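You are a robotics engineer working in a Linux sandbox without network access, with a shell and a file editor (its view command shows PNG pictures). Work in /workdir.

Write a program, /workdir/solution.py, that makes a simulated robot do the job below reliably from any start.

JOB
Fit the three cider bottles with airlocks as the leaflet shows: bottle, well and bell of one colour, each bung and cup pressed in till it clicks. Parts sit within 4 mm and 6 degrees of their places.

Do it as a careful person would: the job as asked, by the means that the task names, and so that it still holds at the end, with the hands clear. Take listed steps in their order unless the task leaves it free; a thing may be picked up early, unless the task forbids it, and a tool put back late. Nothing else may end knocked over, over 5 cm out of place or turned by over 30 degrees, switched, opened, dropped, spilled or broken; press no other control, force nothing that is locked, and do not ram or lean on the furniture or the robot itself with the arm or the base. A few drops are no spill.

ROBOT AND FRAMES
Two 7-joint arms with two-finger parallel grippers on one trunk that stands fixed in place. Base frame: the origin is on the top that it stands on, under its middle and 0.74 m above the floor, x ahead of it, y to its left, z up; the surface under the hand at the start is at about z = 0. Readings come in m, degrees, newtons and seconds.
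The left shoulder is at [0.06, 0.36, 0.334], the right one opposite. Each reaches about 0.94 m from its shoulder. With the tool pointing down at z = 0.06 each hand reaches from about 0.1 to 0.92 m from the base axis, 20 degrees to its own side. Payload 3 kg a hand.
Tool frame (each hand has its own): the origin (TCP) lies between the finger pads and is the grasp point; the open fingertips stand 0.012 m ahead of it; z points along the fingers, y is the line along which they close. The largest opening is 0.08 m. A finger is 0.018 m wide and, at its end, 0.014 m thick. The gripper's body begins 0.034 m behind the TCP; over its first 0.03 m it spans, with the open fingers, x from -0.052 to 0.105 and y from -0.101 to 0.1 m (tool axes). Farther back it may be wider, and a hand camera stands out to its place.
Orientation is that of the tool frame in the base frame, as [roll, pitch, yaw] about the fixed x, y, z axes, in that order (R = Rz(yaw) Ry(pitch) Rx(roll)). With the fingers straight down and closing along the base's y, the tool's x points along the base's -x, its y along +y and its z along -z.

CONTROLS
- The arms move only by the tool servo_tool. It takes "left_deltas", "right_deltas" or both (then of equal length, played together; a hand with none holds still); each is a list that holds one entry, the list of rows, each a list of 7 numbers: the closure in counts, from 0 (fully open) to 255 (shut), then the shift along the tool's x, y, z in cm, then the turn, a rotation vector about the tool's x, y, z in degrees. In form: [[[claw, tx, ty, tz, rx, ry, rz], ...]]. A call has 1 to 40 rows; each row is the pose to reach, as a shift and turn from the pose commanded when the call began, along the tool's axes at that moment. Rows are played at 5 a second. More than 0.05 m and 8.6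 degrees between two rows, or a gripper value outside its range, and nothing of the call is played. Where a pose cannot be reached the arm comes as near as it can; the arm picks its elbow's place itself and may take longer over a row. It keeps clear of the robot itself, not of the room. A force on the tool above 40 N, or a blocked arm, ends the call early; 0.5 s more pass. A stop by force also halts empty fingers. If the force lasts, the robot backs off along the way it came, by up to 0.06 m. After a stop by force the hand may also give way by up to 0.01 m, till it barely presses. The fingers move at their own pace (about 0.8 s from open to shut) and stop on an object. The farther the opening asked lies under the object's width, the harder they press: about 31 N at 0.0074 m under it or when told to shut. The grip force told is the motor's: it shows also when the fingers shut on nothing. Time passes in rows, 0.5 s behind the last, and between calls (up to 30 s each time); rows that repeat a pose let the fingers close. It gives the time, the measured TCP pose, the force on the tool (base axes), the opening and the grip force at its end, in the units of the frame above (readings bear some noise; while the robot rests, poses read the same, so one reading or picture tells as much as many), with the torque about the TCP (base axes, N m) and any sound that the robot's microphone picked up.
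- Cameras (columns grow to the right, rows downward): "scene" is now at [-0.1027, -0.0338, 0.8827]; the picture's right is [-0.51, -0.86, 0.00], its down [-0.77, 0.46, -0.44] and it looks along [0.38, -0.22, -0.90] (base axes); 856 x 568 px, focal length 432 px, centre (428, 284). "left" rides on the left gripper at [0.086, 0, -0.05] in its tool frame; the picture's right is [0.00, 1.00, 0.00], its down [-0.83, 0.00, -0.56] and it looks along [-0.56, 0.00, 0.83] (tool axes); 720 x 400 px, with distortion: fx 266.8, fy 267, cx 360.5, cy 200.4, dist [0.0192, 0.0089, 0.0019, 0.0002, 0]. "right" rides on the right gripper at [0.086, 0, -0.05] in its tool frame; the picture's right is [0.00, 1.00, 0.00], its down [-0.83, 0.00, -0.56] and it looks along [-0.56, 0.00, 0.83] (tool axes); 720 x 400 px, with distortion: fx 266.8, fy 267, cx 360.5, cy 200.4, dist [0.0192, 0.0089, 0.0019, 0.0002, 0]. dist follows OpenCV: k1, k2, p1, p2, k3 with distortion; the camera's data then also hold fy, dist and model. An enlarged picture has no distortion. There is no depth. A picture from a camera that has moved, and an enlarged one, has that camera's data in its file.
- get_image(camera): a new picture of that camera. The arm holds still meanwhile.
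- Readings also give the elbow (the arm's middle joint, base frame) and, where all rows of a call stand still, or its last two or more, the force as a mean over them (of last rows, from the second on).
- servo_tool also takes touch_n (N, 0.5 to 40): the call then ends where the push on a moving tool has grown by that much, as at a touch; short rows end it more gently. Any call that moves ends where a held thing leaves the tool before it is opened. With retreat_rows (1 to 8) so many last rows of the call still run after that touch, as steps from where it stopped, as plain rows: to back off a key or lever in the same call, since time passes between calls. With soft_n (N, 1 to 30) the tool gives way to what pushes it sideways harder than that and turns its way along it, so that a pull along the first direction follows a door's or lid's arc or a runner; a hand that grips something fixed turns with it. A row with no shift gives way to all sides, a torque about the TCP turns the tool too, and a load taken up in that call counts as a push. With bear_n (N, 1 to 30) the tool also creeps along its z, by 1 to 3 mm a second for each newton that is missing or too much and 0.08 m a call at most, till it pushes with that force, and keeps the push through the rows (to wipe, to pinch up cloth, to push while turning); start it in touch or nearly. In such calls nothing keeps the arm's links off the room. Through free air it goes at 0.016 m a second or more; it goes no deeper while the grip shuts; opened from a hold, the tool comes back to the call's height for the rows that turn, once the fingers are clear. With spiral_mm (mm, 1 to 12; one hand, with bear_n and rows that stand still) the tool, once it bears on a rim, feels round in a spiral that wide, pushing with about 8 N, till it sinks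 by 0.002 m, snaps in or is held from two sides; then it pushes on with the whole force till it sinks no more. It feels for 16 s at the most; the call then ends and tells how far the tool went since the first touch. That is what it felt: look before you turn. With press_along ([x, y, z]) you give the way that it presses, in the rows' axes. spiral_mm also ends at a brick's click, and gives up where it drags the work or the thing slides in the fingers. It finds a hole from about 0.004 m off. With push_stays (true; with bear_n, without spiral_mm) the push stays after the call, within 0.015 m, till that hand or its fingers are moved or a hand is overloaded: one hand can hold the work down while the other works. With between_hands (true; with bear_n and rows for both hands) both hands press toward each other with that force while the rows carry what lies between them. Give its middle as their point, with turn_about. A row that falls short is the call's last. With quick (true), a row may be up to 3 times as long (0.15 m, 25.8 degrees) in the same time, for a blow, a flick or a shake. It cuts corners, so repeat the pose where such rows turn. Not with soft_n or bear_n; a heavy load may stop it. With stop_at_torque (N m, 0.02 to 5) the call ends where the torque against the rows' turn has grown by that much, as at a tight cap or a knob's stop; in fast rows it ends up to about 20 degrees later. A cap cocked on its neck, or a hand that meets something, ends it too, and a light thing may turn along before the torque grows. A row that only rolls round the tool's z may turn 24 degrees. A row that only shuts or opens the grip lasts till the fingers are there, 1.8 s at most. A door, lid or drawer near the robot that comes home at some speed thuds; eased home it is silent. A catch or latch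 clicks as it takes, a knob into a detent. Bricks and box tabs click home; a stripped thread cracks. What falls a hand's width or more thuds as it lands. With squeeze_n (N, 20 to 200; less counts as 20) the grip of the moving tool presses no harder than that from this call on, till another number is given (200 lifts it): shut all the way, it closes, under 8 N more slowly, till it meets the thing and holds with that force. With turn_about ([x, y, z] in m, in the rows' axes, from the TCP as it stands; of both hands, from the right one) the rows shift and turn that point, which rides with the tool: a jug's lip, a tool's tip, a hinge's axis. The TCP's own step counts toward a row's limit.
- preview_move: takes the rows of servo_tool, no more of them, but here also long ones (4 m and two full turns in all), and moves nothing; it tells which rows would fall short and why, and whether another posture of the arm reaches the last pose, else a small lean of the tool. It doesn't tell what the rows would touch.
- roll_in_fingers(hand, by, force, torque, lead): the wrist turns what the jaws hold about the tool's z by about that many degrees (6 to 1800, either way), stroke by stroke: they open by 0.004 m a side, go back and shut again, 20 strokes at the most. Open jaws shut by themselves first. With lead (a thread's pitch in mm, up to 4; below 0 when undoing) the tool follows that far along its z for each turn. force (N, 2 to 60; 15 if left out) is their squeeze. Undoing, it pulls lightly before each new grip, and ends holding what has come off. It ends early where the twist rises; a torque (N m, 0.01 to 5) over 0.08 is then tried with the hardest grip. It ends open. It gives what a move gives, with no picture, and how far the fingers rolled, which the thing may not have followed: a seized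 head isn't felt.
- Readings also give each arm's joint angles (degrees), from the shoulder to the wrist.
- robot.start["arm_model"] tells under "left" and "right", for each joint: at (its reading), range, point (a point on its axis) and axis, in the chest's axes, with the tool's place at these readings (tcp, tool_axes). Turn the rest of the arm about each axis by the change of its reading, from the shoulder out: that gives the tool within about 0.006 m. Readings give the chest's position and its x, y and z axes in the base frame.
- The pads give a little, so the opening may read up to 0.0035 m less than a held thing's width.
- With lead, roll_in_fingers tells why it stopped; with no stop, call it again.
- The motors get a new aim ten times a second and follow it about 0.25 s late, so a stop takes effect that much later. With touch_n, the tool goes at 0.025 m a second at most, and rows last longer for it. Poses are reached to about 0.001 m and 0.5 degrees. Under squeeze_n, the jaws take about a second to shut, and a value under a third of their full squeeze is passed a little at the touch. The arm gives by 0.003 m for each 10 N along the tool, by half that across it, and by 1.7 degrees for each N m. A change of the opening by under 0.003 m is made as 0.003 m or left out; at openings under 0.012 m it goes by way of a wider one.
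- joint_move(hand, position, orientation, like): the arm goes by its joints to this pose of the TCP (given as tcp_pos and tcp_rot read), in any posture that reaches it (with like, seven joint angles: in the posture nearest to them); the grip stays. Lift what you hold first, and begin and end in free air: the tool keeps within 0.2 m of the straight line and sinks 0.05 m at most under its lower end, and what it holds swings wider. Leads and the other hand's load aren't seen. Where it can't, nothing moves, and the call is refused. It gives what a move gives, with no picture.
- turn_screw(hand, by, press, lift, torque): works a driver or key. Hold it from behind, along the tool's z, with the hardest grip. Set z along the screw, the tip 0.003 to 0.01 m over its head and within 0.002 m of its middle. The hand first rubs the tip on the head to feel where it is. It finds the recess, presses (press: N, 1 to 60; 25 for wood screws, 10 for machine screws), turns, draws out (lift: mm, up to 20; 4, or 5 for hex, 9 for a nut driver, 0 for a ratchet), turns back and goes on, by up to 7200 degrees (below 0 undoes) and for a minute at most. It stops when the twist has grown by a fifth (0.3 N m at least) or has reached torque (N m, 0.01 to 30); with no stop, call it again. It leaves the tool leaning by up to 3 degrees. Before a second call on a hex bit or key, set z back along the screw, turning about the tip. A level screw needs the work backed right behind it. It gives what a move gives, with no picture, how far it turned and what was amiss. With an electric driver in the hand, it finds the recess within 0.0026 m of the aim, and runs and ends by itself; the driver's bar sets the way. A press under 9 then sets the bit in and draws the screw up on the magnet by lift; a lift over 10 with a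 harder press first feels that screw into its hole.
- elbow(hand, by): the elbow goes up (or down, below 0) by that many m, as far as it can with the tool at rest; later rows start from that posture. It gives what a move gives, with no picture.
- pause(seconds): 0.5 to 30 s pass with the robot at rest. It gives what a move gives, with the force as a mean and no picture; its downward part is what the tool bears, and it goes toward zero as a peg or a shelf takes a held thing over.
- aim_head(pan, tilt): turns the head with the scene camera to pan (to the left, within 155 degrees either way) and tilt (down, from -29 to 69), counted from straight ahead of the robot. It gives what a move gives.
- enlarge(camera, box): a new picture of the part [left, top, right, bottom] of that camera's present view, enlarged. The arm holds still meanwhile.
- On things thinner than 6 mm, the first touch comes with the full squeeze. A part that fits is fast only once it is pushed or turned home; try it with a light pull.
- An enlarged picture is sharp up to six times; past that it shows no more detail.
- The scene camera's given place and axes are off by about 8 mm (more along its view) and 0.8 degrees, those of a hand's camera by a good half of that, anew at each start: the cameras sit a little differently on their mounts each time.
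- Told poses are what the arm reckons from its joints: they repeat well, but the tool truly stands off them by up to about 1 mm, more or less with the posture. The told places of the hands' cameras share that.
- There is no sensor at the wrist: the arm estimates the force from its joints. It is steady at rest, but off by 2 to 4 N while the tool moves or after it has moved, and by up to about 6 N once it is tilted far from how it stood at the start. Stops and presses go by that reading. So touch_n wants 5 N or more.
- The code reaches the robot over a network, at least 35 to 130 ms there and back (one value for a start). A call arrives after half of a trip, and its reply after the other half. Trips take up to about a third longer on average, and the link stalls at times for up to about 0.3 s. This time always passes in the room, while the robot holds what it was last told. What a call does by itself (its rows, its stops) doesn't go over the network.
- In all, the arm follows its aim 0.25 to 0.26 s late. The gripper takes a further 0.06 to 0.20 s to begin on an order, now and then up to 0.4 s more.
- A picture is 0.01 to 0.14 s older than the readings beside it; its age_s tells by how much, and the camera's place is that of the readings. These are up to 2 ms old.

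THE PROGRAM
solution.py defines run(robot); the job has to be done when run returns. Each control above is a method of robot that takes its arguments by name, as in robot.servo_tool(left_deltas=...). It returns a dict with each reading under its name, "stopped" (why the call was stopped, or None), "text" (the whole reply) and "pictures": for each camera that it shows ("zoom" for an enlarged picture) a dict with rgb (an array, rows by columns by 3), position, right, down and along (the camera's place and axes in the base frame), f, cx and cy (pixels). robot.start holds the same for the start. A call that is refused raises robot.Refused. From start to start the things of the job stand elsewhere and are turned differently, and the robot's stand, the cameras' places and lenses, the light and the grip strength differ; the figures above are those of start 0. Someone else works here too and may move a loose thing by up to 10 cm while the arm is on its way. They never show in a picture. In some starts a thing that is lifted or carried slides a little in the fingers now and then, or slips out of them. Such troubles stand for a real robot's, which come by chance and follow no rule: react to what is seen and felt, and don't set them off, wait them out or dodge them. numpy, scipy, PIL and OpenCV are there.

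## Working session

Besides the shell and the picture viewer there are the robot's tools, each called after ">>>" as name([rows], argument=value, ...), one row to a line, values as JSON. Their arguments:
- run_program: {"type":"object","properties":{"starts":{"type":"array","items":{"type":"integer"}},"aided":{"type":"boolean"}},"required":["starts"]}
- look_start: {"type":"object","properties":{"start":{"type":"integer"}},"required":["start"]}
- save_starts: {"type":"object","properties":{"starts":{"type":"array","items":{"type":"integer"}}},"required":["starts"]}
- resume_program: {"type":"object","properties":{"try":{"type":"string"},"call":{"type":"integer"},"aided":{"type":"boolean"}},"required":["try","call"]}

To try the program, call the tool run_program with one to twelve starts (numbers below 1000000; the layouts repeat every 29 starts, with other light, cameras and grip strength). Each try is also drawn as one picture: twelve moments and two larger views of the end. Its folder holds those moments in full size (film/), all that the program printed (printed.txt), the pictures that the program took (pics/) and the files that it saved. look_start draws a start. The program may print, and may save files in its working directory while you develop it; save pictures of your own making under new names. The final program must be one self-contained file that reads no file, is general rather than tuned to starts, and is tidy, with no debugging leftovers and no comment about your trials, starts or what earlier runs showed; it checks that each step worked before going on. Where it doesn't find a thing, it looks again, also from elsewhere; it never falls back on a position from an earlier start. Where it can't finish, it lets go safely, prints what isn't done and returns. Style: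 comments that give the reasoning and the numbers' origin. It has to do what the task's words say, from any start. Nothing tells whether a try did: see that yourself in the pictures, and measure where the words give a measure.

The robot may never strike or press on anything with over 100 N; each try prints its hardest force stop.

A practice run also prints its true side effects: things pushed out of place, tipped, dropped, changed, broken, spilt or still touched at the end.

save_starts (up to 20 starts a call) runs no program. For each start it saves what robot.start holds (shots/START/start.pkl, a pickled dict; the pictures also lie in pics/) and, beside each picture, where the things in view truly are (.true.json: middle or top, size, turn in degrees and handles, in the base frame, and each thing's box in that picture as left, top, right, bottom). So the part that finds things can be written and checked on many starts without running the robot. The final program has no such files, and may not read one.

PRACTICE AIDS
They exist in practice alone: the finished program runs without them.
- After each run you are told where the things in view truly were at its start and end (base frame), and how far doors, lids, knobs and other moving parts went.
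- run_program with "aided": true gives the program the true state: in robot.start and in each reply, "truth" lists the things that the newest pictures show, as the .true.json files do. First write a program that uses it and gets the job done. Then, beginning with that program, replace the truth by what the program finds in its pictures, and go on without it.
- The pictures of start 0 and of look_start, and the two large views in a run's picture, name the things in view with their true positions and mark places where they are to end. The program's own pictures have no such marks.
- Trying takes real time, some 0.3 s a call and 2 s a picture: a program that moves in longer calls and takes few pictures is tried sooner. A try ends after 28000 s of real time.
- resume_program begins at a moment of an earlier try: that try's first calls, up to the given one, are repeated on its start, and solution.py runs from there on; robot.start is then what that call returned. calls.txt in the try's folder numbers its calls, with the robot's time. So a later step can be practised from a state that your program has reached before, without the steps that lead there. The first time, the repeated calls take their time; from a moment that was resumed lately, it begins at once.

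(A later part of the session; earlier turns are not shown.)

```bash
cd /workdir; sed -n 280,540p src/g_job.py
```

```text
        table, kind = self.table, arm.load.kind
        for clear in (0.01, 0.006):
            view = self.look_in_hand(arm, 0.05)
            base = table.seat(kind, colour)[1]
            if base:
                seen, support = table.measure(base.kind, colour, [view], arm.carried)
                table.seated[base.kind, colour] = seen if support > 0.3 else base
            if angle_between(arm.carried.axis, UP) > 8:
                return None
            T = aligned(arm.T, arm.load.T, table.seat(kind, colour)[0])
            arm.creep(shifted(T, (DEPTHS[kind] + clear) * UP))
        return T

    def enter(self, arm, T):
        """Lowers the held part toward the tool pose T till it bears. Tells whether it has found its hole:
        a push fit is then at least 6 mm in, and a loose fit within 5 mm of its seat."""
        push_fit = arm.load.kind in PUSH_FITS
        for feel in (False, True):
            if feel:
                arm.stay(bear_n=10, spiral_mm=5, press_along=(arm.T[:3, :3].T @ -UP).tolist())
            arm.glide(shifted(arm.T, (T[2, 3] - 0.003 - arm.T[2, 3]) * UP) if feel else shifted(T, -0.003 * UP),
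                      0.003, touch_n=TOUCH)
            if push_fit and arm.T[2, 3] - T[2, 3] > 0.008:
                arm.press(11, T[2, 3] + 0.007)
            if arm.T[2, 3] - T[2, 3] < (0.009 if push_fit else 0.005):
                return True
        return False

    def seat(self, arm, colour):
        """Fits the held part at the well of that colour, in up to three tries."""
        table, kind, clicks = self.table, arm.load.kind, arm.clicks
        for _ in range(3):
            stance = self.carry(arm, table.goal(kind, colour))
            hover, T = arm.T[2, 3], self.line_up(arm, colour)
            if T is not None and self.enter(arm, T):
                break
            arm.rise(hover - arm.T[2, 3])
        else:
            self.failed[arm.side].append(stance.T)
            raise Trouble(f"the {arm.load} does not find its hole")
        if kind in PUSH_FITS and arm.clicks == clicks:
            arm.press(PRESS, T[2, 3] - 0.005)
        table.seated[kind, colour] = self.let_go(arm, max(stance.opening, arm.hold.width + 0.012))
        self.confirm(arm, kind, colour, kind not in PUSH_FITS or arm.clicks > clicks)

    def proud(self, kind, colour, views):
        """By how much a fitted part stands proud of its seat, or None if the views do not show it there."""
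        table = self.table
        fits = [table.measure(kind, colour, views, proud=h) for h in np.arange(0, DEPTHS[kind] + 0.001, 0.005)]
        part, support = max(fits, key=lambda found: found[1] + 0.08 * (found is fits[0]))
        if support < 0.3:
            return None
        table.seated[kind, colour] = part
        return part.T[2, 3] - table.seat(kind, colour)[0][2, 3]

    def side_views(self, target):
        """Views of the stacks from the robot's side and slantwise from above, where nothing hides them."""
        for azimuth, (radius, height) in itertools.product((0, 35, -35), ((0.17, 0.17), (0.12, 0.25))):
            eye = target + turn(UP, azimuth) @ [-radius, 0, height]
            for arm in (self.active, self.other(self.active)):
                if self.aim_camera(arm, eye, target, spread=180):
                    return [self.look_at(arm, target, radius) for radius in (0.16, 0.08)]
        raise Trouble("the stacks cannot be looked at")

    def confirm(self, arm, kind, colour, clicked):
        """Makes sure by eye that the part sits on its seat, from a second side if the first raises a doubt.
        A push fit that has not clicked is pressed from above. What still is not home counts as loose again."""
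        table = self.table
        part = table.seated[kind, colour]
        proud = self.proud(kind, colour, [self.look_at(arm, part.centre, part.radius + 0.02)])
        if proud is None or proud > 0.003:
            proud = self.proud(kind, colour, self.side_views(part.centre))
        if proud is not None and kind in PUSH_FITS and not clicked:
            clicked = self.press_home(kind, colour)
            proud = self.proud(kind, colour, self.side_views(part.centre))
        if proud is None or proud > (0.004 if clicked else 0.002):
            part = table.seated.pop((kind, colour))
            table.loose += [] if proud is None else [part]
            raise Trouble(f"the {part} does not sit on its seat", part.centre)

    def press_home(self, kind, colour):
        """Presses a part down with the fingertips, 18 mm apart so that they bear on a bung's top as well as
        on a cup's rim. Tells whether it clicked."""
        part, seat = self.table.seated[kind, colour], self.table.seat(kind, colour)[0]
        hold = Hold(pose(turn([0, 1, 0], 180), (part.size[2] + 0.012) * UP), 0.018, 0)
        options = []
        for scope in self.scopes(self.table):
            scope = scope.without(part)
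            options += [(stance.cost + scope.delay, scope.side, stance)
                        for stance in stances(scope, hold, *picking(scope, hold, part), 0.02)]
        if not options:
            return False
        _, side, stance = min(options, key=lambda option: option[0])
        arm = self.arms[side]
        self.use(arm)
        arm.grip(hold.width)
        self.go(arm, stance.back)
        clicks, floor = arm.clicks, stance.T[2, 3] - (part.T[2, 3] - seat[2, 3]) - 0.004
        arm.creep(shifted(stance.T, 0.012 * UP))
        arm.rise(floor - arm.T[2, 3], 0.003, touch_n=TOUCH)
        arm.press(PRESS, floor)
        arm.rise(BACK)
        return arm.clicks > clicks

    def transfer(self, move, colour=None):
        """Picks a part and fits it at the well of that colour or, with no colour, sets it down at its goal."""
        arm = self.arms[move.side]
        try:
            part = self.pick(arm, move.part, move.pick)
        except Trouble:
            self.failed[arm.side].append(move.pick.T)
            raise
        try:
            arm.rise(LIFT[part.kind])
            self.look_in_hand(arm)
            if colour:
                self.seat(arm, colour)
            else:
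                self.set_down(arm, move.goal)
        except Trouble:
            if arm.load:
                self.failed[arm.side].append(move.pick.T)
                arm.rise(0.04)
                self.put_away(arm, part.T)
            raise

    # ------------------------------------------------------------ deciding what to do next
    def direct_move(self, table, part, colours, bound=np.inf):
        """The best move of the part to its seat at one of those wells, and that well's colour."""
        best = None, None
        for colour in [colour for colour in colours if part.colour in (None, colour)]:
            move = best_move(self.scopes(table), part, table.goal(part.kind, colour), bound)
            if move:
                best, bound = (move, colour), move.cost
        return best

    def prospect(self, part, T):
        """What it will cost to seat the part from the pose T when its turn comes."""
        table = self.table.foreseen(part, T)
        colours = [colour for colour in table.vacant(part.kind) if part.colour in (None, colour)]
        move, _ = self.direct_move(table, table.loose[-1], colours[-1:], 2 * AWKWARD)
        return move.cost if move else np.inf

    def move_aside(self, part):
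        """The best move of the part to a free spot, from which it can be seated well; and both costs summed."""
        best, bound = None, np.inf
        for spot in self.table.free_spots(part):
            for tilts in SET_DOWN[part.kind]:
                move = best_move(self.scopes(self.table), part, rest_goal(part, spot, tilts), bound - 1.5)
                if move:
                    cost = move.cost + min(self.prospect(part, move.place.T @ move.place.hold.T), 3 * AWKWARD)
                    if cost < bound:
                        best, bound = move, cost
            if best and bound < best.cost + 3:
                break
        return best, bound

    def make_room(self, part):
        """A move of the neighbour that keeps the hands from the part, or None."""
        table = self.table
        near = sorted((p for p in table.loose if p is not part), key=lambda p: p.distance(part.centre[None])[0])[:4]
        for count in range(len(near) + 1):
            if can_take(self.scopes(table.without(near[:count])), part):
                return next((move for move, _ in map(self.move_aside, near[:count][::-1]) if move), None)
        return None

    def clear_rack(self):
        """A move of a part that lies in a well or would be walled in by the bottles, or None."""
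        table = self.table
        for part in [p for p in table.loose if p.kind != "bottle"]:
            room = min(table.room(part, colour) for colour in table.vacant("bottle"))
            if room < 0.006:
                move = self.move_aside(part)[0] or self.make_room(part)
                if not move:
                    raise Trouble(f"no way is found to take the {part} out of the rack")
                return move
            if room < 0.13 and all(np.linalg.norm(part.centre - place) > 0.01 for place in self.passed):
                later = self.prospect(part, part.T)
                move, cost = self.move_aside(part) if later > AWKWARD - 2 else (None, np.inf)
                if move and cost - move.cost < later - 2:
                    return move
                self.passed.append(part.centre)
        return None

    def next_move(self, kind):
        """The move that seats one more part of that kind, and its well's colour; or a move toward that."""
        table = self.table
        move = kind == "bottle" and self.clear_rack()
        if move:
            return move, None
        parts, colours = [p for p in table.loose if p.kind == kind], table.vacant(kind)
        if not parts:
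            raise Trouble(f"a {kind} is not to be found")
        # A cup is held from the side, and the middle bottle is best reached while its neighbours are bare.
        if kind == "cup" and table.colours[1] in colours:
            colours = [table.colours[1]]
        best = None, None
        for part in parts:
            found = self.direct_move(table, part, colours, best[0].cost if best[0] else np.inf)
            best = found if found[0] else best
        if best[0] and best[0].cost < AWKWARD:
            return best
        move, cost = min(map(self.move_aside, parts), key=lambda found: found[1])
        if best[0] and not cost < best[0].cost + 2:
            return best
        move = move or next(filter(None, map(self.make_room, parts)), None)
        if not move:
            raise Trouble(f"no way is found to take a {kind}")
        return move, None

    def inspect(self):
        """Looks over the finished stacks. A bell is the one part that a knock could have taken off its seat."""
        table = self.table
        views = self.side_views(table.seat("bell", table.colours[1])[0][:3, 3])[:1]
        for colour in COLOURS:
            proud = self.proud("bell", colour, views)
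            if proud is None or proud > 0.003:
                self.confirm(self.active, "bell", colour, True)

    def work(self):
        """Goes through the leaflet's steps. Each mishap is met by looking and planning anew, and the number
        of moves is bounded at several times the twelve that the job takes."""
        near, sought, troubles = None, [], 0
        for _ in range(60):
            try:
                if not self.table:
                    self.survey()
                kind = next((kind for kind in ORDER if self.table.vacant(kind)), None)
                if not kind:
                    return self.inspect()
                missing = self.table.missing()
                if missing != sought or all(part.kind != kind for part in self.table.loose):
                    self.hunt(near, 50 * troubles)
                    sought = self.table.missing()
                self.transfer(*self.next_move(kind))
            except Trouble as trouble:
                print(f"Trying anew: {trouble}.")
                near, troubles = trouble.near, troubles + 1
                if troubles > 15:
                    break
        return None

    def run(self):
        self.work()
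        for arm in (self.active, self.other(self.active)):
            try:
                self.park(arm)
            except Trouble as trouble:
                print(f"Not parked: {trouble}.")
        undone = [f"{kind} at the {colour} well" for kind in ORDER for colour in COLOURS
                  if not self.table or colour in self.table.vacant(kind)]
        print(f"Not done: {', '.join(undone)}." if undone else "All three bottles are fitted with their airlocks.")
```

```bash
cd /workdir; cat src/e_search.py
```

```text
# ---------------------------------------------------------------- finding things
def find_flat(kind, views, name, inside, outside, centre, half, yaws):
    """The leaflet or the board: tries a grid of places and turns for the one at which the pictures have
    the named colour at its points inside and not at those just outside, then fits the best few."""
    places, scores = grid(centre, half, 0.012), []
    probes = np.array([inside, outside])
    for yaw in yaws:
        points = places.reshape(-1, 1, 3) + probes.reshape(-1, 3) @ turn(UP, yaw).T
        seen = np.array([view.likeness(name, points) for view in views]).reshape(len(views), -1, 2, len(inside))
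        contrast = np.clip(seen[:, :, 0] - seen[:, :, 1], -0.5, 0.5)
        scores.append(mean_seen(contrast).mean(-1).reshape(places.shape[:2]))
    found = []
    for spot in peaks(np.max(scores, 0), 4, 3, 0.05):
        yaw = yaws[np.argmax(np.array(scores)[(slice(None), *spot)])]
        found.append(fit(Thing(kind, pose(turn(UP, yaw), places[spot])), views, (0.01, 0.005, 0.0025, 0.0012), STANDING))
    return max(found, key=lambda f: f[1], default=(None, 0.0))


def find_leaflet(views, rack):
    """By the white margin of its face, along the foot and up both sides."""
    (foot, _, top), half = SOLIDS["leaflet"][0][0].outline, SOLIDS["leaflet"][0][0].half
    inside = [(foot[0] + 0.008, y, 0.012) for y in np.linspace(-0.19, 0.19, 12)]
    outside = [(foot[0] - 0.014, y, 0) for _, y, _ in inside]
    for way, (x, z) in itertools.product((1, -1), np.linspace(foot, top, 8)[1:-1]):
        inside.append((x, way * (half - 0.012), z))
        outside.append((x, way * (half + 0.014), z))
    return find_flat("leaflet", views, "white", inside, outside, [0.58, rack.centre[1], 0], (0.16, 0.5),
                     np.arange(-40, 41, 5))


def find_board(views, rack):
    """By the colour of its wood along its rim. It is square, so its sockets tell which way round it lies."""
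    inside, outside = (np.concatenate([np.array([(x, y, BOARD_TOP) for y in np.linspace(-0.09, 0.09, 6)]) @ turn(UP, a).T
                                       for a in range(0, 360, 90)]) for x in (0.103, 0.128))
    board, support = find_flat("board", views, "board", inside, outside, [0.33, rack.centre[1], 0], (0.2, 0.58),
                               np.arange(-42, 43, 6))
    if board is None:
        return None, 0.0
    return max((fit(board.moved(board.T @ pose(turn(UP, a), np.zeros(3))), views, (0.0012,), STANDING)
                for a in range(0, 360, 90)), key=lambda f: f[1])


def disc(radius):
    return cv2.getStructuringElement(cv2.MORPH_ELLIPSE, (2 * round(radius) + 1,) * 2)


CELL = 0.002  # of the grids on which colours are compared with shapes


def paint(view, name, points, hiders):
    """View.likeness on a grid, with the wooden things left unhidden. The cups are of clear plastic: they count
    by how much lighter they are than the ground, which is what is left once all narrower than 50 mm is
    rubbed out. Off the wood only the table counts as ground, or a strip of it would pass for a cup."""
    upright = [thing for thing in hiders if thing.kind not in ("rack", "board")]
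    if name != "white":
        return view.likeness(name, points, upright)
    above = []
    for covers in (hiders, upright):
        values = view.likeness(name, points, covers)
        ground = cv2.erode(cv2.medianBlur(np.nan_to_num(values, nan=9), 5), disc(0.025 / CELL))
        above.append(values - cv2.dilate(np.where(ground < 9, ground, -9), disc(0.025 / CELL)))
    return ramp(np.where(np.isnan(above[0]), above[1], above[0]), 0.05, 0.2) * (1 - view.likeness("vivid", points))


def paint_of(kind, colour):
    return colour or {"bung": "bung", "cup": "white"}[kind]


def label_at(colour, views, places):
    """How well a bottle at each of the places (n, 3) accounts for its colour: on the side of its label that
    faces the camera, and neither beside nor below that. A slanted view shows more of it, and counts more."""
    on = [(0.029 * math.cos(a), 0.029 * math.sin(a), z) for a in np.linspace(-1.2, 1.2, 7) for z in (0.055, 0.093)]
    off = [(0, y, z) for y in (-0.038, 0.038) for z in (0.055, 0.093)] + [(0.029, y, 0.02) for y in (-0.01, 0.01)]
    total, weights = 0.0, 0.1
    for view in views:
        x = unit((view.eye - places) * [1, 1, 0])
        points = (places * [1, 1, 0])[:, None] + np.array(on + off) @ np.stack([x, np.cross(UP, x), 0 * x + UP], 1)
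        seen = view.likeness("yellow label" if colour == "yellow" else colour, points).T
        weight = np.minimum((unit(view.eye - places) * x).sum(1), 0.5) * np.isfinite(seen[:len(on)]).mean(0)
        total, weights = total + weight * (mean_seen(seen[:len(on)]) - mean_seen(seen[len(on):])), weights + weight
    return total / weights


def spots(kind, colour, views, centre, half, hiders, count):
    """Places at which the views agree on a blob of the part's colour, at one of the heights it may have."""
    if kind == "bottle":
        points = grid([*centre[:2], 0.084], half, 0.006)
        score = label_at(colour, views, points.reshape(-1, 3)).reshape(points.shape[:2])
        return [points[spot] for spot in peaks(score, 6, count, 0.1)]
    heights = (0.02, 0.038, 0.054) if kind == "bell" else (0.02, 0.036)
    scores = []
    for z in heights:
        points = grid([*centre[:2], z], half, CELL)
        seen = np.array([paint(view, paint_of(kind, colour), points, hiders) for view in views])
        sight = np.minimum(np.isfinite(seen).sum(0) / min(2, len(views)), 1)
        blob = (np.exp(mean_seen(np.log(seen + 0.1))) - 0.1) * sight
        near, far = (cv2.GaussianBlur(blob, (0, 0), r / CELL) / (cv2.GaussianBlur(sight, (0, 0), r / CELL) + 0.1)
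                     for r in (0.009, 0.028))
        scores.append(near - 0.8 * far)
    return [np.r_[points[spot][:2], heights[np.argmax([score[spot] for score in scores])]]
            for spot in peaks(np.max(scores, 0), (0.024 if kind == "bung" else 0.036) / CELL, count, 0.05)]


def ring_of(tilt, count):
    return [turn(UP, 360 * k / count) @ turn([0, 1, 0], tilt) @ UP for k in range(count)]


# Directions that a part's axis may have, some 20 degrees apart.
AXES = np.array([axis for tilt, count in ((0, 1), (30, 9), (50, 14), (68, 18), (90, 18), (110, 18), (130, 14),
                                           (155, 7), (180, 1)) for axis in ring_of(tilt, count)])
TURNS = np.array([pointing(axis) for axis in AXES])
SKINS = {kind: SOLIDS[kind][0][0].skin(0.0022) for kind in ("bottle", "bung", "cup", "bell")}


def silhouette_scores(part, turns, centres, views, hiders):
    """How much more of its colour the views show within the part's silhouette than round it (at best 1),
    for each of the turns (n, 3, 3) with its middle at each of the centres (n, m, 3)."""
    spot, size, stray = centres.mean((0, 1)), 24, 16 if centres.shape[1] > 1 else 0
    skins = (SKINS[part.kind] - part.middle) @ np.swapaxes(turns, 1, 2)
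    each, total = np.arange(len(turns))[:, None], np.zeros(centres.shape[:2])
    for view in views:
        # All is drawn on a plane through the spot, square to the line of sight.
        R, distance = pointing(unit(spot - view.eye)), np.linalg.norm(spot - view.eye)

        def cells(offsets):
            p = offsets @ R
            return np.rint(p[..., :2] * distance / (distance + p[..., 2:]) / CELL).astype(int)

        seen = paint(view, paint_of(part.kind, part.colour), spot + grid(np.zeros(3), 40 * CELL, CELL) @ R.T, hiders)
        seen = np.nan_to_num(seen, nan=0.35)[40 - size - stray:41 + size + stray, 40 - size - stray:41 + size + stray]
        uv = np.clip(cells(skins) + size, 3, 2 * size - 3)
        inside = np.zeros((len(turns), 2 * size + 1, 2 * size + 1), np.uint8)
        inside[each, uv[..., 1], uv[..., 0]] = 1
        inside = cv2.morphologyEx(inside.reshape(-1, 2 * size + 1), cv2.MORPH_CLOSE, disc(1))
        band = cv2.dilate(inside, disc(3)) - inside
        inside, band = (mask.reshape(len(turns), -1).astype(np.float32) for mask in (inside, band))
        kernels = inside / inside.sum(1, keepdims=True) - band / band.sum(1, keepdims=True)
        windows = np.lib.stride_tricks.sliding_window_view(seen, (2 * size + 1,) * 2)
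        scores = (kernels @ windows.reshape(-1, kernels.shape[1]).T).reshape(len(turns), *windows.shape[:2])
        uv = np.clip(cells(centres - spot) + stray, 0, 2 * stray)
        total += scores[each, uv[..., 1], uv[..., 0]] / len(views)
    return total


def guesses(part, views, spot, hiders):
    """The few likeliest ways in which the part may lie near the spot, from its silhouette in every direction."""
    # It lies on the table, on the board or rack, or leans with one end on them.
    heights = np.array([0, 0.008, 0.016]) - ((SKINS[part.kind] - part.middle) @ TURNS[:, 2].T).min(0)[:, None]
    centres = grid(spot * [1, 1, 0], 0.016, CELL).reshape(-1, 3) + heights[..., None, None] * UP
    centres = centres.reshape(len(AXES), -1, 3)
    scores, out = silhouette_scores(part, TURNS, centres, views, hiders), []
    for k in np.argsort(-scores.max(1)):
        likely = scores[k].max() > max(0.15, scores.max() - 0.15)
        if likely and len(out) < 4 and all(angle_between(AXES[k], other.axis) > 35 for other in out):
            out.append(part.moved(pose(TURNS[k], centres[k, scores[k].argmax()] - TURNS[k] @ part.middle)))
    return out


def best_views(views, point, radius, count):
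    """The sharpest views of the point, each from a direction of its own."""
    corners = point + radius * np.array([(0, 0, 0), (1, 0, 0), (-1, 0, 0), (0, 1, 0), (0, -1, 0)])
    chosen = []
    for view in sorted(views, key=lambda v: v.pixel(point)):
        if view.shows(corners).sum() >= 4 and all(angle_between(view.eye - point, v.eye - point) > 4 for v in chosen):
            chosen.append(view)
    return chosen[:count]


# The tilts at which a part lies still on flat ground.
RESTS = {"bung": (0, 65, 90, 180), "bell": (0, 77, 128, 180), "cup": (90, 180)}


def tilted(part, tilt):
    """The part turned about its middle till its axis has that tilt from the vertical."""
    hinge = np.cross(UP, part.axis + [1e-6, 0, 0])
    R = turn(hinge, tilt - angle_between(UP, part.axis))
    return part.moved(pose(R, part.centre - R @ part.centre) @ part.T)


def lowest(part):
    return apply(part.T, SKINS[part.kind])[:, 2].min()


# The tilts from which a part may be set down: upright if the hand can, else such that it comes to lie on its side.
SET_DOWN = {"bottle": [(0,)], "bung": [(0,), (90, 110)], "bell": [(0,), (77, 92)], "cup": [(90,)]}


def rest_goal(part, spot, tilts):
    """The goal of setting the part down at the spot with one of the tilts, facing any way."""
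    poses = []
    for tilt, yaw in itertools.product(tilts, range(0, 360, 20)):
        for flip in (0, 180) if tilt else (0,):
            R = turn(UP, yaw) @ turn([0, 1, 0], tilt) @ turn(UP, flip)
            T = pose(R, spot - R @ part.middle)
            poses.append(shifted(T, (spot[2] + 0.0005 - lowest(part.moved(T))) * UP))
    return Goal(np.array(poses), 0.07, None)


def refine(part, views, things):
    """Fits a part freely, and again as it would rest on the table or the wood. The pictures tell height and
    tilt less well than that, so the second fit is taken unless they clearly speak against it."""
    if part.kind == "bottle":
        return fit(part, views, (0.002, 0.001, 0.0007), STANDING)
    free, support = fit(part, views, (0.002, 0.0012, 0.0007), (0.005, 0.005, 0.005, 15, 15, 15))
    tilt = angle_between(UP, free.axis)
    rest = tilted(free, min(RESTS[part.kind], key=lambda t: abs(t - tilt)))
    under = [thing.kind for thing in things if thing.distance(rest.centre[None] * [1, 1, 0] + 0.007 * UP)[0] < 0]
    drop = (RACK_TOP if "rack" in under else BOARD_TOP if "board" in under else 0) - lowest(rest)
    if angle_between(rest.axis, free.axis) < 22 and abs(drop) < 0.012:
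        rest, rest_support = fit(rest.moved(shifted(rest.T, drop * UP)), views, (0.002, 0.0012, 0.0007),
                                 (0.005, 0.005, 0.0003, 0.2, 0.2, 15))
        if rest_support > 0.95 * support:
            return rest, max(support, rest_support)
    return free, support


def identify(kind, colour, views, spot, hiders, known=None):
    """The part as it most likely lies at the spot, and how well the views bear that out (0 to 1).
    known is how it lay when last seen, which gets the benefit of the doubt."""
    views, best = best_views(views, spot, 0.03, 4), (None, 0.0)
    part = Thing(kind, pose(np.eye(3), spot * [1, 1, 0]), colour)
    if views and kind == "bottle":
        part, support = fit(part, views, (0.008, 0.004, 0.002, 0.001, 0.0007), STANDING)
        best = part, support * np.clip(4 * label_at(colour, views, part.centre[None])[0], 0, 1)
    elif views:
        for guess in guesses(part, views, spot, hiders) + ([known] if known else []):
            part, support = refine(guess, views, hiders)
            match = silhouette_scores(part, part.T[None, :3, :3], part.centre[None, None], views, hiders)[0, 0]
            score = support * max(match, 0) ** 0.5 * (1.15 if guess is known else 1)
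            best = max(best, (part, score), key=lambda found: found[1])
    return best


def clash(a, b):
    """Whether two parts claim the same room."""
    cores = [apply(p.T, np.outer(np.linspace(0.3, 0.85, 5) * p.size[2], UP)) for p in (a, b)]
    return cdist(*cores).min() < 0.3 * (a.size[0] + b.size[0])


PARTS = [(kind, colour) for kind in ("bottle", "bell") for colour in COLOURS] + [("bung", None), ("cup", None)] * 3
# Scores that count as a find: about midway between what a part gets and what its look-alikes do.
SURE = {"bottle": 0.47, "bell": 0.3, "bung": 0.3, "cup": 0.2}

# The share of its lines that a close view bears out while a part is still in its place.
TRACKED = {"bottle": 0.45, "bell": 0.45, "bung": 0.45, "cup": 0.4}
# The share of a held part's lines that a good fit finds; the glass and the clear plastic show fewer.
HELD = {"bottle": 0.5, "bell": 0.5, "bung": 0.5, "cup": 0.35}


class Table:
    """What is known of the things on the table."""

    def __init__(self, rack, colours, leaflet, board):
        self.rack, self.colours, self.fixed = rack, colours, [rack, leaflet, board, *FEET.values()]
        self.loose = []
        self.seated = {}  # by kind and by the colour of the well

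    @property
    def leaflet(self):
        return self.fixed[1]

    @property
    def parts(self):
        return self.loose + list(self.seated.values())

    def missing(self):
        names = list(PARTS)
        for part in self.parts:
            names.remove((part.kind, part.colour))
        return names

    def hiders(self, but=None):
        return self.fixed + [part for part in self.parts if part.kind == "bottle" and part is not but]

    def search(self, views, centre, half):
        """Looks in the views for the missing parts, within half (along x and y) of the centre."""
        wide = [view for view in views if view.wide]
        for kind, colour in dict.fromkeys(self.missing()):
            count = 4 if kind == "bell" else 10
            found = [identify(kind, colour, views, spot, self.hiders())
                     for spot in spots(kind, colour, wide, centre, half, self.hiders(), count)]
            for part, score in sorted(found, key=lambda f: -f[1]):
                if score > SURE[kind] and (kind, colour) in self.missing() and not any(clash(part, p) for p in self.parts):
                    self.loose.append(part)

    def well(self, colour):
        """The middle of that well's floor."""
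        return apply(self.rack.T, [0, (self.colours.index(colour) - 1) * WELL_PITCH, RACK_TOP])

    def seat(self, kind, colour):
        """The pose that a part of that kind has to take at the well of that colour, and the part under it."""
        if kind == "bottle":
            return pose(np.eye(3), self.well(colour)), None
        under = ORDER[ORDER.index(kind) - 1]
        base = self.seated.get((under, colour)) or Thing(under, self.seat(under, colour)[0])
        # What is home stands upright, at a height that follows from the sizes.
        height = self.seat(under, colour)[0][2, 3] + base.size[2] - DEPTHS[kind]
        return pose(np.eye(3), [*apply(base.T, base.size[2] * UP)[:2], height]), base

    def measure(self, kind, colour, views, held=None, proud=0.0):
        """Fits a part that is taken to sit on its seat, or that much proud of it; the other seated parts and a
        held one may hide some of it. A bottle has 2 mm of play in its well, but stands flat there."""
        others = [self.rack] + [p for name, p in self.seated.items() if name != (kind, colour)] + [held] * bool(held)
        part = self.seated[kind, colour]
        leeway = (0.0015, 0.0015, 0.0003, 0.2, 0.2, 1) if kind == "bottle" else (0.0012, 0.0012, 0.001, 0.7, 0.7, 1)
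        part = part.moved(pose(np.eye(3), [*part.T[:2, 3], self.seat(kind, colour)[0][2, 3] + proud]))
        return fit(part, views, (0.0015, 0.001, 0.0005), leeway, others)

    def vacant(self, kind):
        """The wells at which a part of that kind is still to be fitted."""
        return [colour for colour in COLOURS if (kind, colour) not in self.seated]

    def room(self, part, colour):
        """How far the part lies from where the bottle of that colour is to stand."""
        return Thing("bottle", self.seat("bottle", colour)[0]).distance(apply(part.T, SKINS[part.kind])).min()

    def without(self, parts):
        table = copy.copy(self)
        table.loose = [part for part in self.loose if part not in parts]
        return table

    def goal(self, kind, colour):
        T, base = self.seat(kind, colour)
        return Goal(spun(T, 15), DEPTHS[kind] + HOVER, base)

    def foreseen(self, part, T):
        """The table as it will be once the steps before the part's are done, with the part at the pose T."""
        step = ORDER.index(part.kind)
        table = self.without([p for p in self.loose if p is part or ORDER.index(p.kind) < step])
        table.loose.append(part.moved(T))
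        table.seated = {(kind, colour): Thing(kind, self.seat(kind, colour)[0])
                        for kind in ORDER[:step] for colour in COLOURS} | self.seated
        return table

    def free_spots(self, part):
        """Places to set a part down, the best first: roomy now and once the bottles are in, and near the rack.
        The bounds keep them within the stretch of table that the parts are laid out on."""
        points = grid([0.32, self.rack.centre[1], 0.03], (0.16, 0.54), 0.01)
        flat, room = points.reshape(-1, 3), []
        for thing in self.fixed + self.parts + [Thing("bottle", self.seat("bottle", c)[0]) for c in COLOURS]:
            if thing is not part:
                room.append(thing.distance(flat) / (0.13 if thing.size[2] > 0.1 else 0.075))
        room = np.min(room + [POST.distance(flat) / 0.13], 0).reshape(points.shape[:2])
        score = np.minimum(room, 1) - 0.6 * np.linalg.norm(points - self.rack.centre, axis=-1) - 9 * (room < 0.55)
        return [points[spot] * [1, 1, 0] for spot in peaks(score, 8, 6, -1)]
```

```bash
cd /workdir; export OMP_NUM_THREADS=1 OPENBLAS_NUM_THREADS=1; python - <<'E'
import json,re,collections
R=[json.loads(l) for l in open('runs/022_start146/probe.jsonl')]
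c=collections.Counter(re.sub(r'[-\d.]+','#',r['text']) for r in R)
for k,v in c.most_common(25): print(v,repr(k))
for r in R[:6]: print(r['side'],r['base'],round(r['gap'],4),r['text'])
E
```

```text
146 'every row is in reach'
37 "left hand would fall short: row # (row #: the arm would meet the robot's body; short by # m and # degrees; no clear posture reaches the last pose from here; it does with the tool turned by [#, #, #] degrees about the base axes)"
36 "left hand would fall short: row #, #, # (row #: the arm would meet the robot's body; short by # m and # degrees; another posture of the arm reaches the last pose)"
31 'left hand would fall short: row #, #, # (row #: the arm would meet the other arm; short by # m and # degrees; no clear posture reaches the last pose from here; it does with the tool turned by [#, #, #] degrees about the base axes)'
25 "left hand would fall short: row # (row #: the arm would meet the robot's body; short by # m and # degrees; no clear posture reaches the last pose from here)"
25 'right hand would fall short: row # (row #: joint # at its end (# is at the shoulder); short by # m and # degrees; no clear posture reaches the last pose from here; it does with the tool turned by [#, #, #] degrees about the base axes)'
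22 "right hand would fall short: row # (row #: the arm would meet the robot's body; short by # m and # degrees; no clear posture reaches the last pose from here; it does with the tool turned by [#, #, #] degrees about the base axes)"
21 'left hand would fall short: row #, #, # (row #: the arm would meet the other arm; short by # m and # degrees; another posture of the arm reaches the last pose)'
18 "left hand would fall short: row #, #, # (row #: the arm would meet the robot's body; short by # m and # degrees; no clear posture reaches the last pose from here; it does with the tool turned by [#, #, #] degrees about the base axes)"
17 "right hand would fall short: row # (row #: the arm would meet the robot's body; short by # m and # degrees; no clear posture reaches the last pose from here)"
16 'left hand would fall short: row #, #, # (row #: joint #, # at its end (# is at the shoulder); short by # m and # degrees; another posture of the arm reaches the last pose)'
13 'right hand would fall short: row # (row #: joint # at its end (# is at the shoulder); short by # m and # degrees; another posture of the arm reaches the last pose)'
12 'left hand would fall short: row #, #, # (row #: joint # at its end (# is at the shoulder); short by # m and # degrees; no clear posture reaches the last pose from here)'
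12 'left hand would fall short: row # (row #: the arm would meet the other arm; short by # m and # degrees; no clear posture reaches the last pose from here; it does with the tool turned by [#, #, #] degrees about the base axes)'
10 'right hand would fall short: row #, #, # (row #: joint #, # at its end (# is at the shoulder); short by # m and # degrees; no clear posture reaches the last pose from here; it does with the tool turned by [#, #, #] degrees about the base axes)'
10 "right hand would fall short: row #, #, # (row #: the arm would meet the robot's body; short by # m and # degrees; no clear posture reaches the last pose from here; it does with the tool turned by [#, #, #] degrees about the base axes)"
9 'left hand would fall short: row #, #, # (row #: the arm would meet the other arm; short by # m and # degrees; no clear posture reaches the last pose from here)'
9 'right hand would fall short: row #, #, # (row #: joint #, # at its end (# is at the shoulder); short by # m and # degrees; another posture of the arm reaches the last pose)'
8 "right hand would fall short: row #, #, # (row #: the arm would meet the robot's body; short by # m and # degrees; another posture of the arm reaches the last pose)"
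7 'left hand would fall short: row #, #, # (row #: the arm is stretched; short by # m and # degrees; no clear posture reaches the last pose from here)'
6 'right hand would fall short: row # (row #: joint #, # at its end (# is at the shoulder); short by # m and # degrees; another posture of the arm reaches the last pose)'
5 'left hand would fall short: row #, #, # (row #: joint #, # at its end (# is at the shoulder); short by # m and # degrees; no clear posture reaches the last pose from here; it does with the tool turned by [#, #, #] degrees about the base axes)'
5 'left hand would fall short: row # (row #: the arm would meet the other arm; short by # m and # degrees; no clear posture reaches the last pose from here)'
5 "left hand would fall short: row #, # (row #: the arm would meet the robot's body; short by # m and # degrees; another posture of the arm reaches the last pose)"
5 'left hand would fall short: row #, #, # (row #: joint # at its end (# is at the shoulder); short by # m and # degrees; another posture of the arm reaches the last pose)'
left right 0.0322 every row is in reach
left right 0.0047 left hand would fall short: row 1, 2, 3 (row 1: joint 7 at its end (1 is at the shoulder); short by 0.006 m and 3.0 degrees; no clear posture reaches the last pose from here)
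left right 0.0346 left hand would fall short: row 3 (row 3: the arm would meet the robot's body; short by 0.01 m and 0.0 degrees; no clear posture reaches the last pose from here)
left right 0.0222 left hand would fall short: row 3 (row 3: the arm would meet the robot's body; short by 0.02 m and 0.0 degrees; no clear posture reaches the last pose from here; it does with the tool turned by [-29.0, 7.0, -5.0] degrees about the base axes)
left right 0.0191 left hand would fall short: row 1, 2, 3 (row 1: the arm would meet the robot's body; short by 0.053 m and 7.0 degrees; another posture of the arm reaches the last pose)
left right 0.0203 left hand would fall short: row 3 (row 3: the arm would meet the robot's body; short by 0.012 m and 0.0 degrees; no clear posture reaches the last pose from here; it does with the tool turned by [-7.0, 13.0, -4.0] degrees about the base axes)
```

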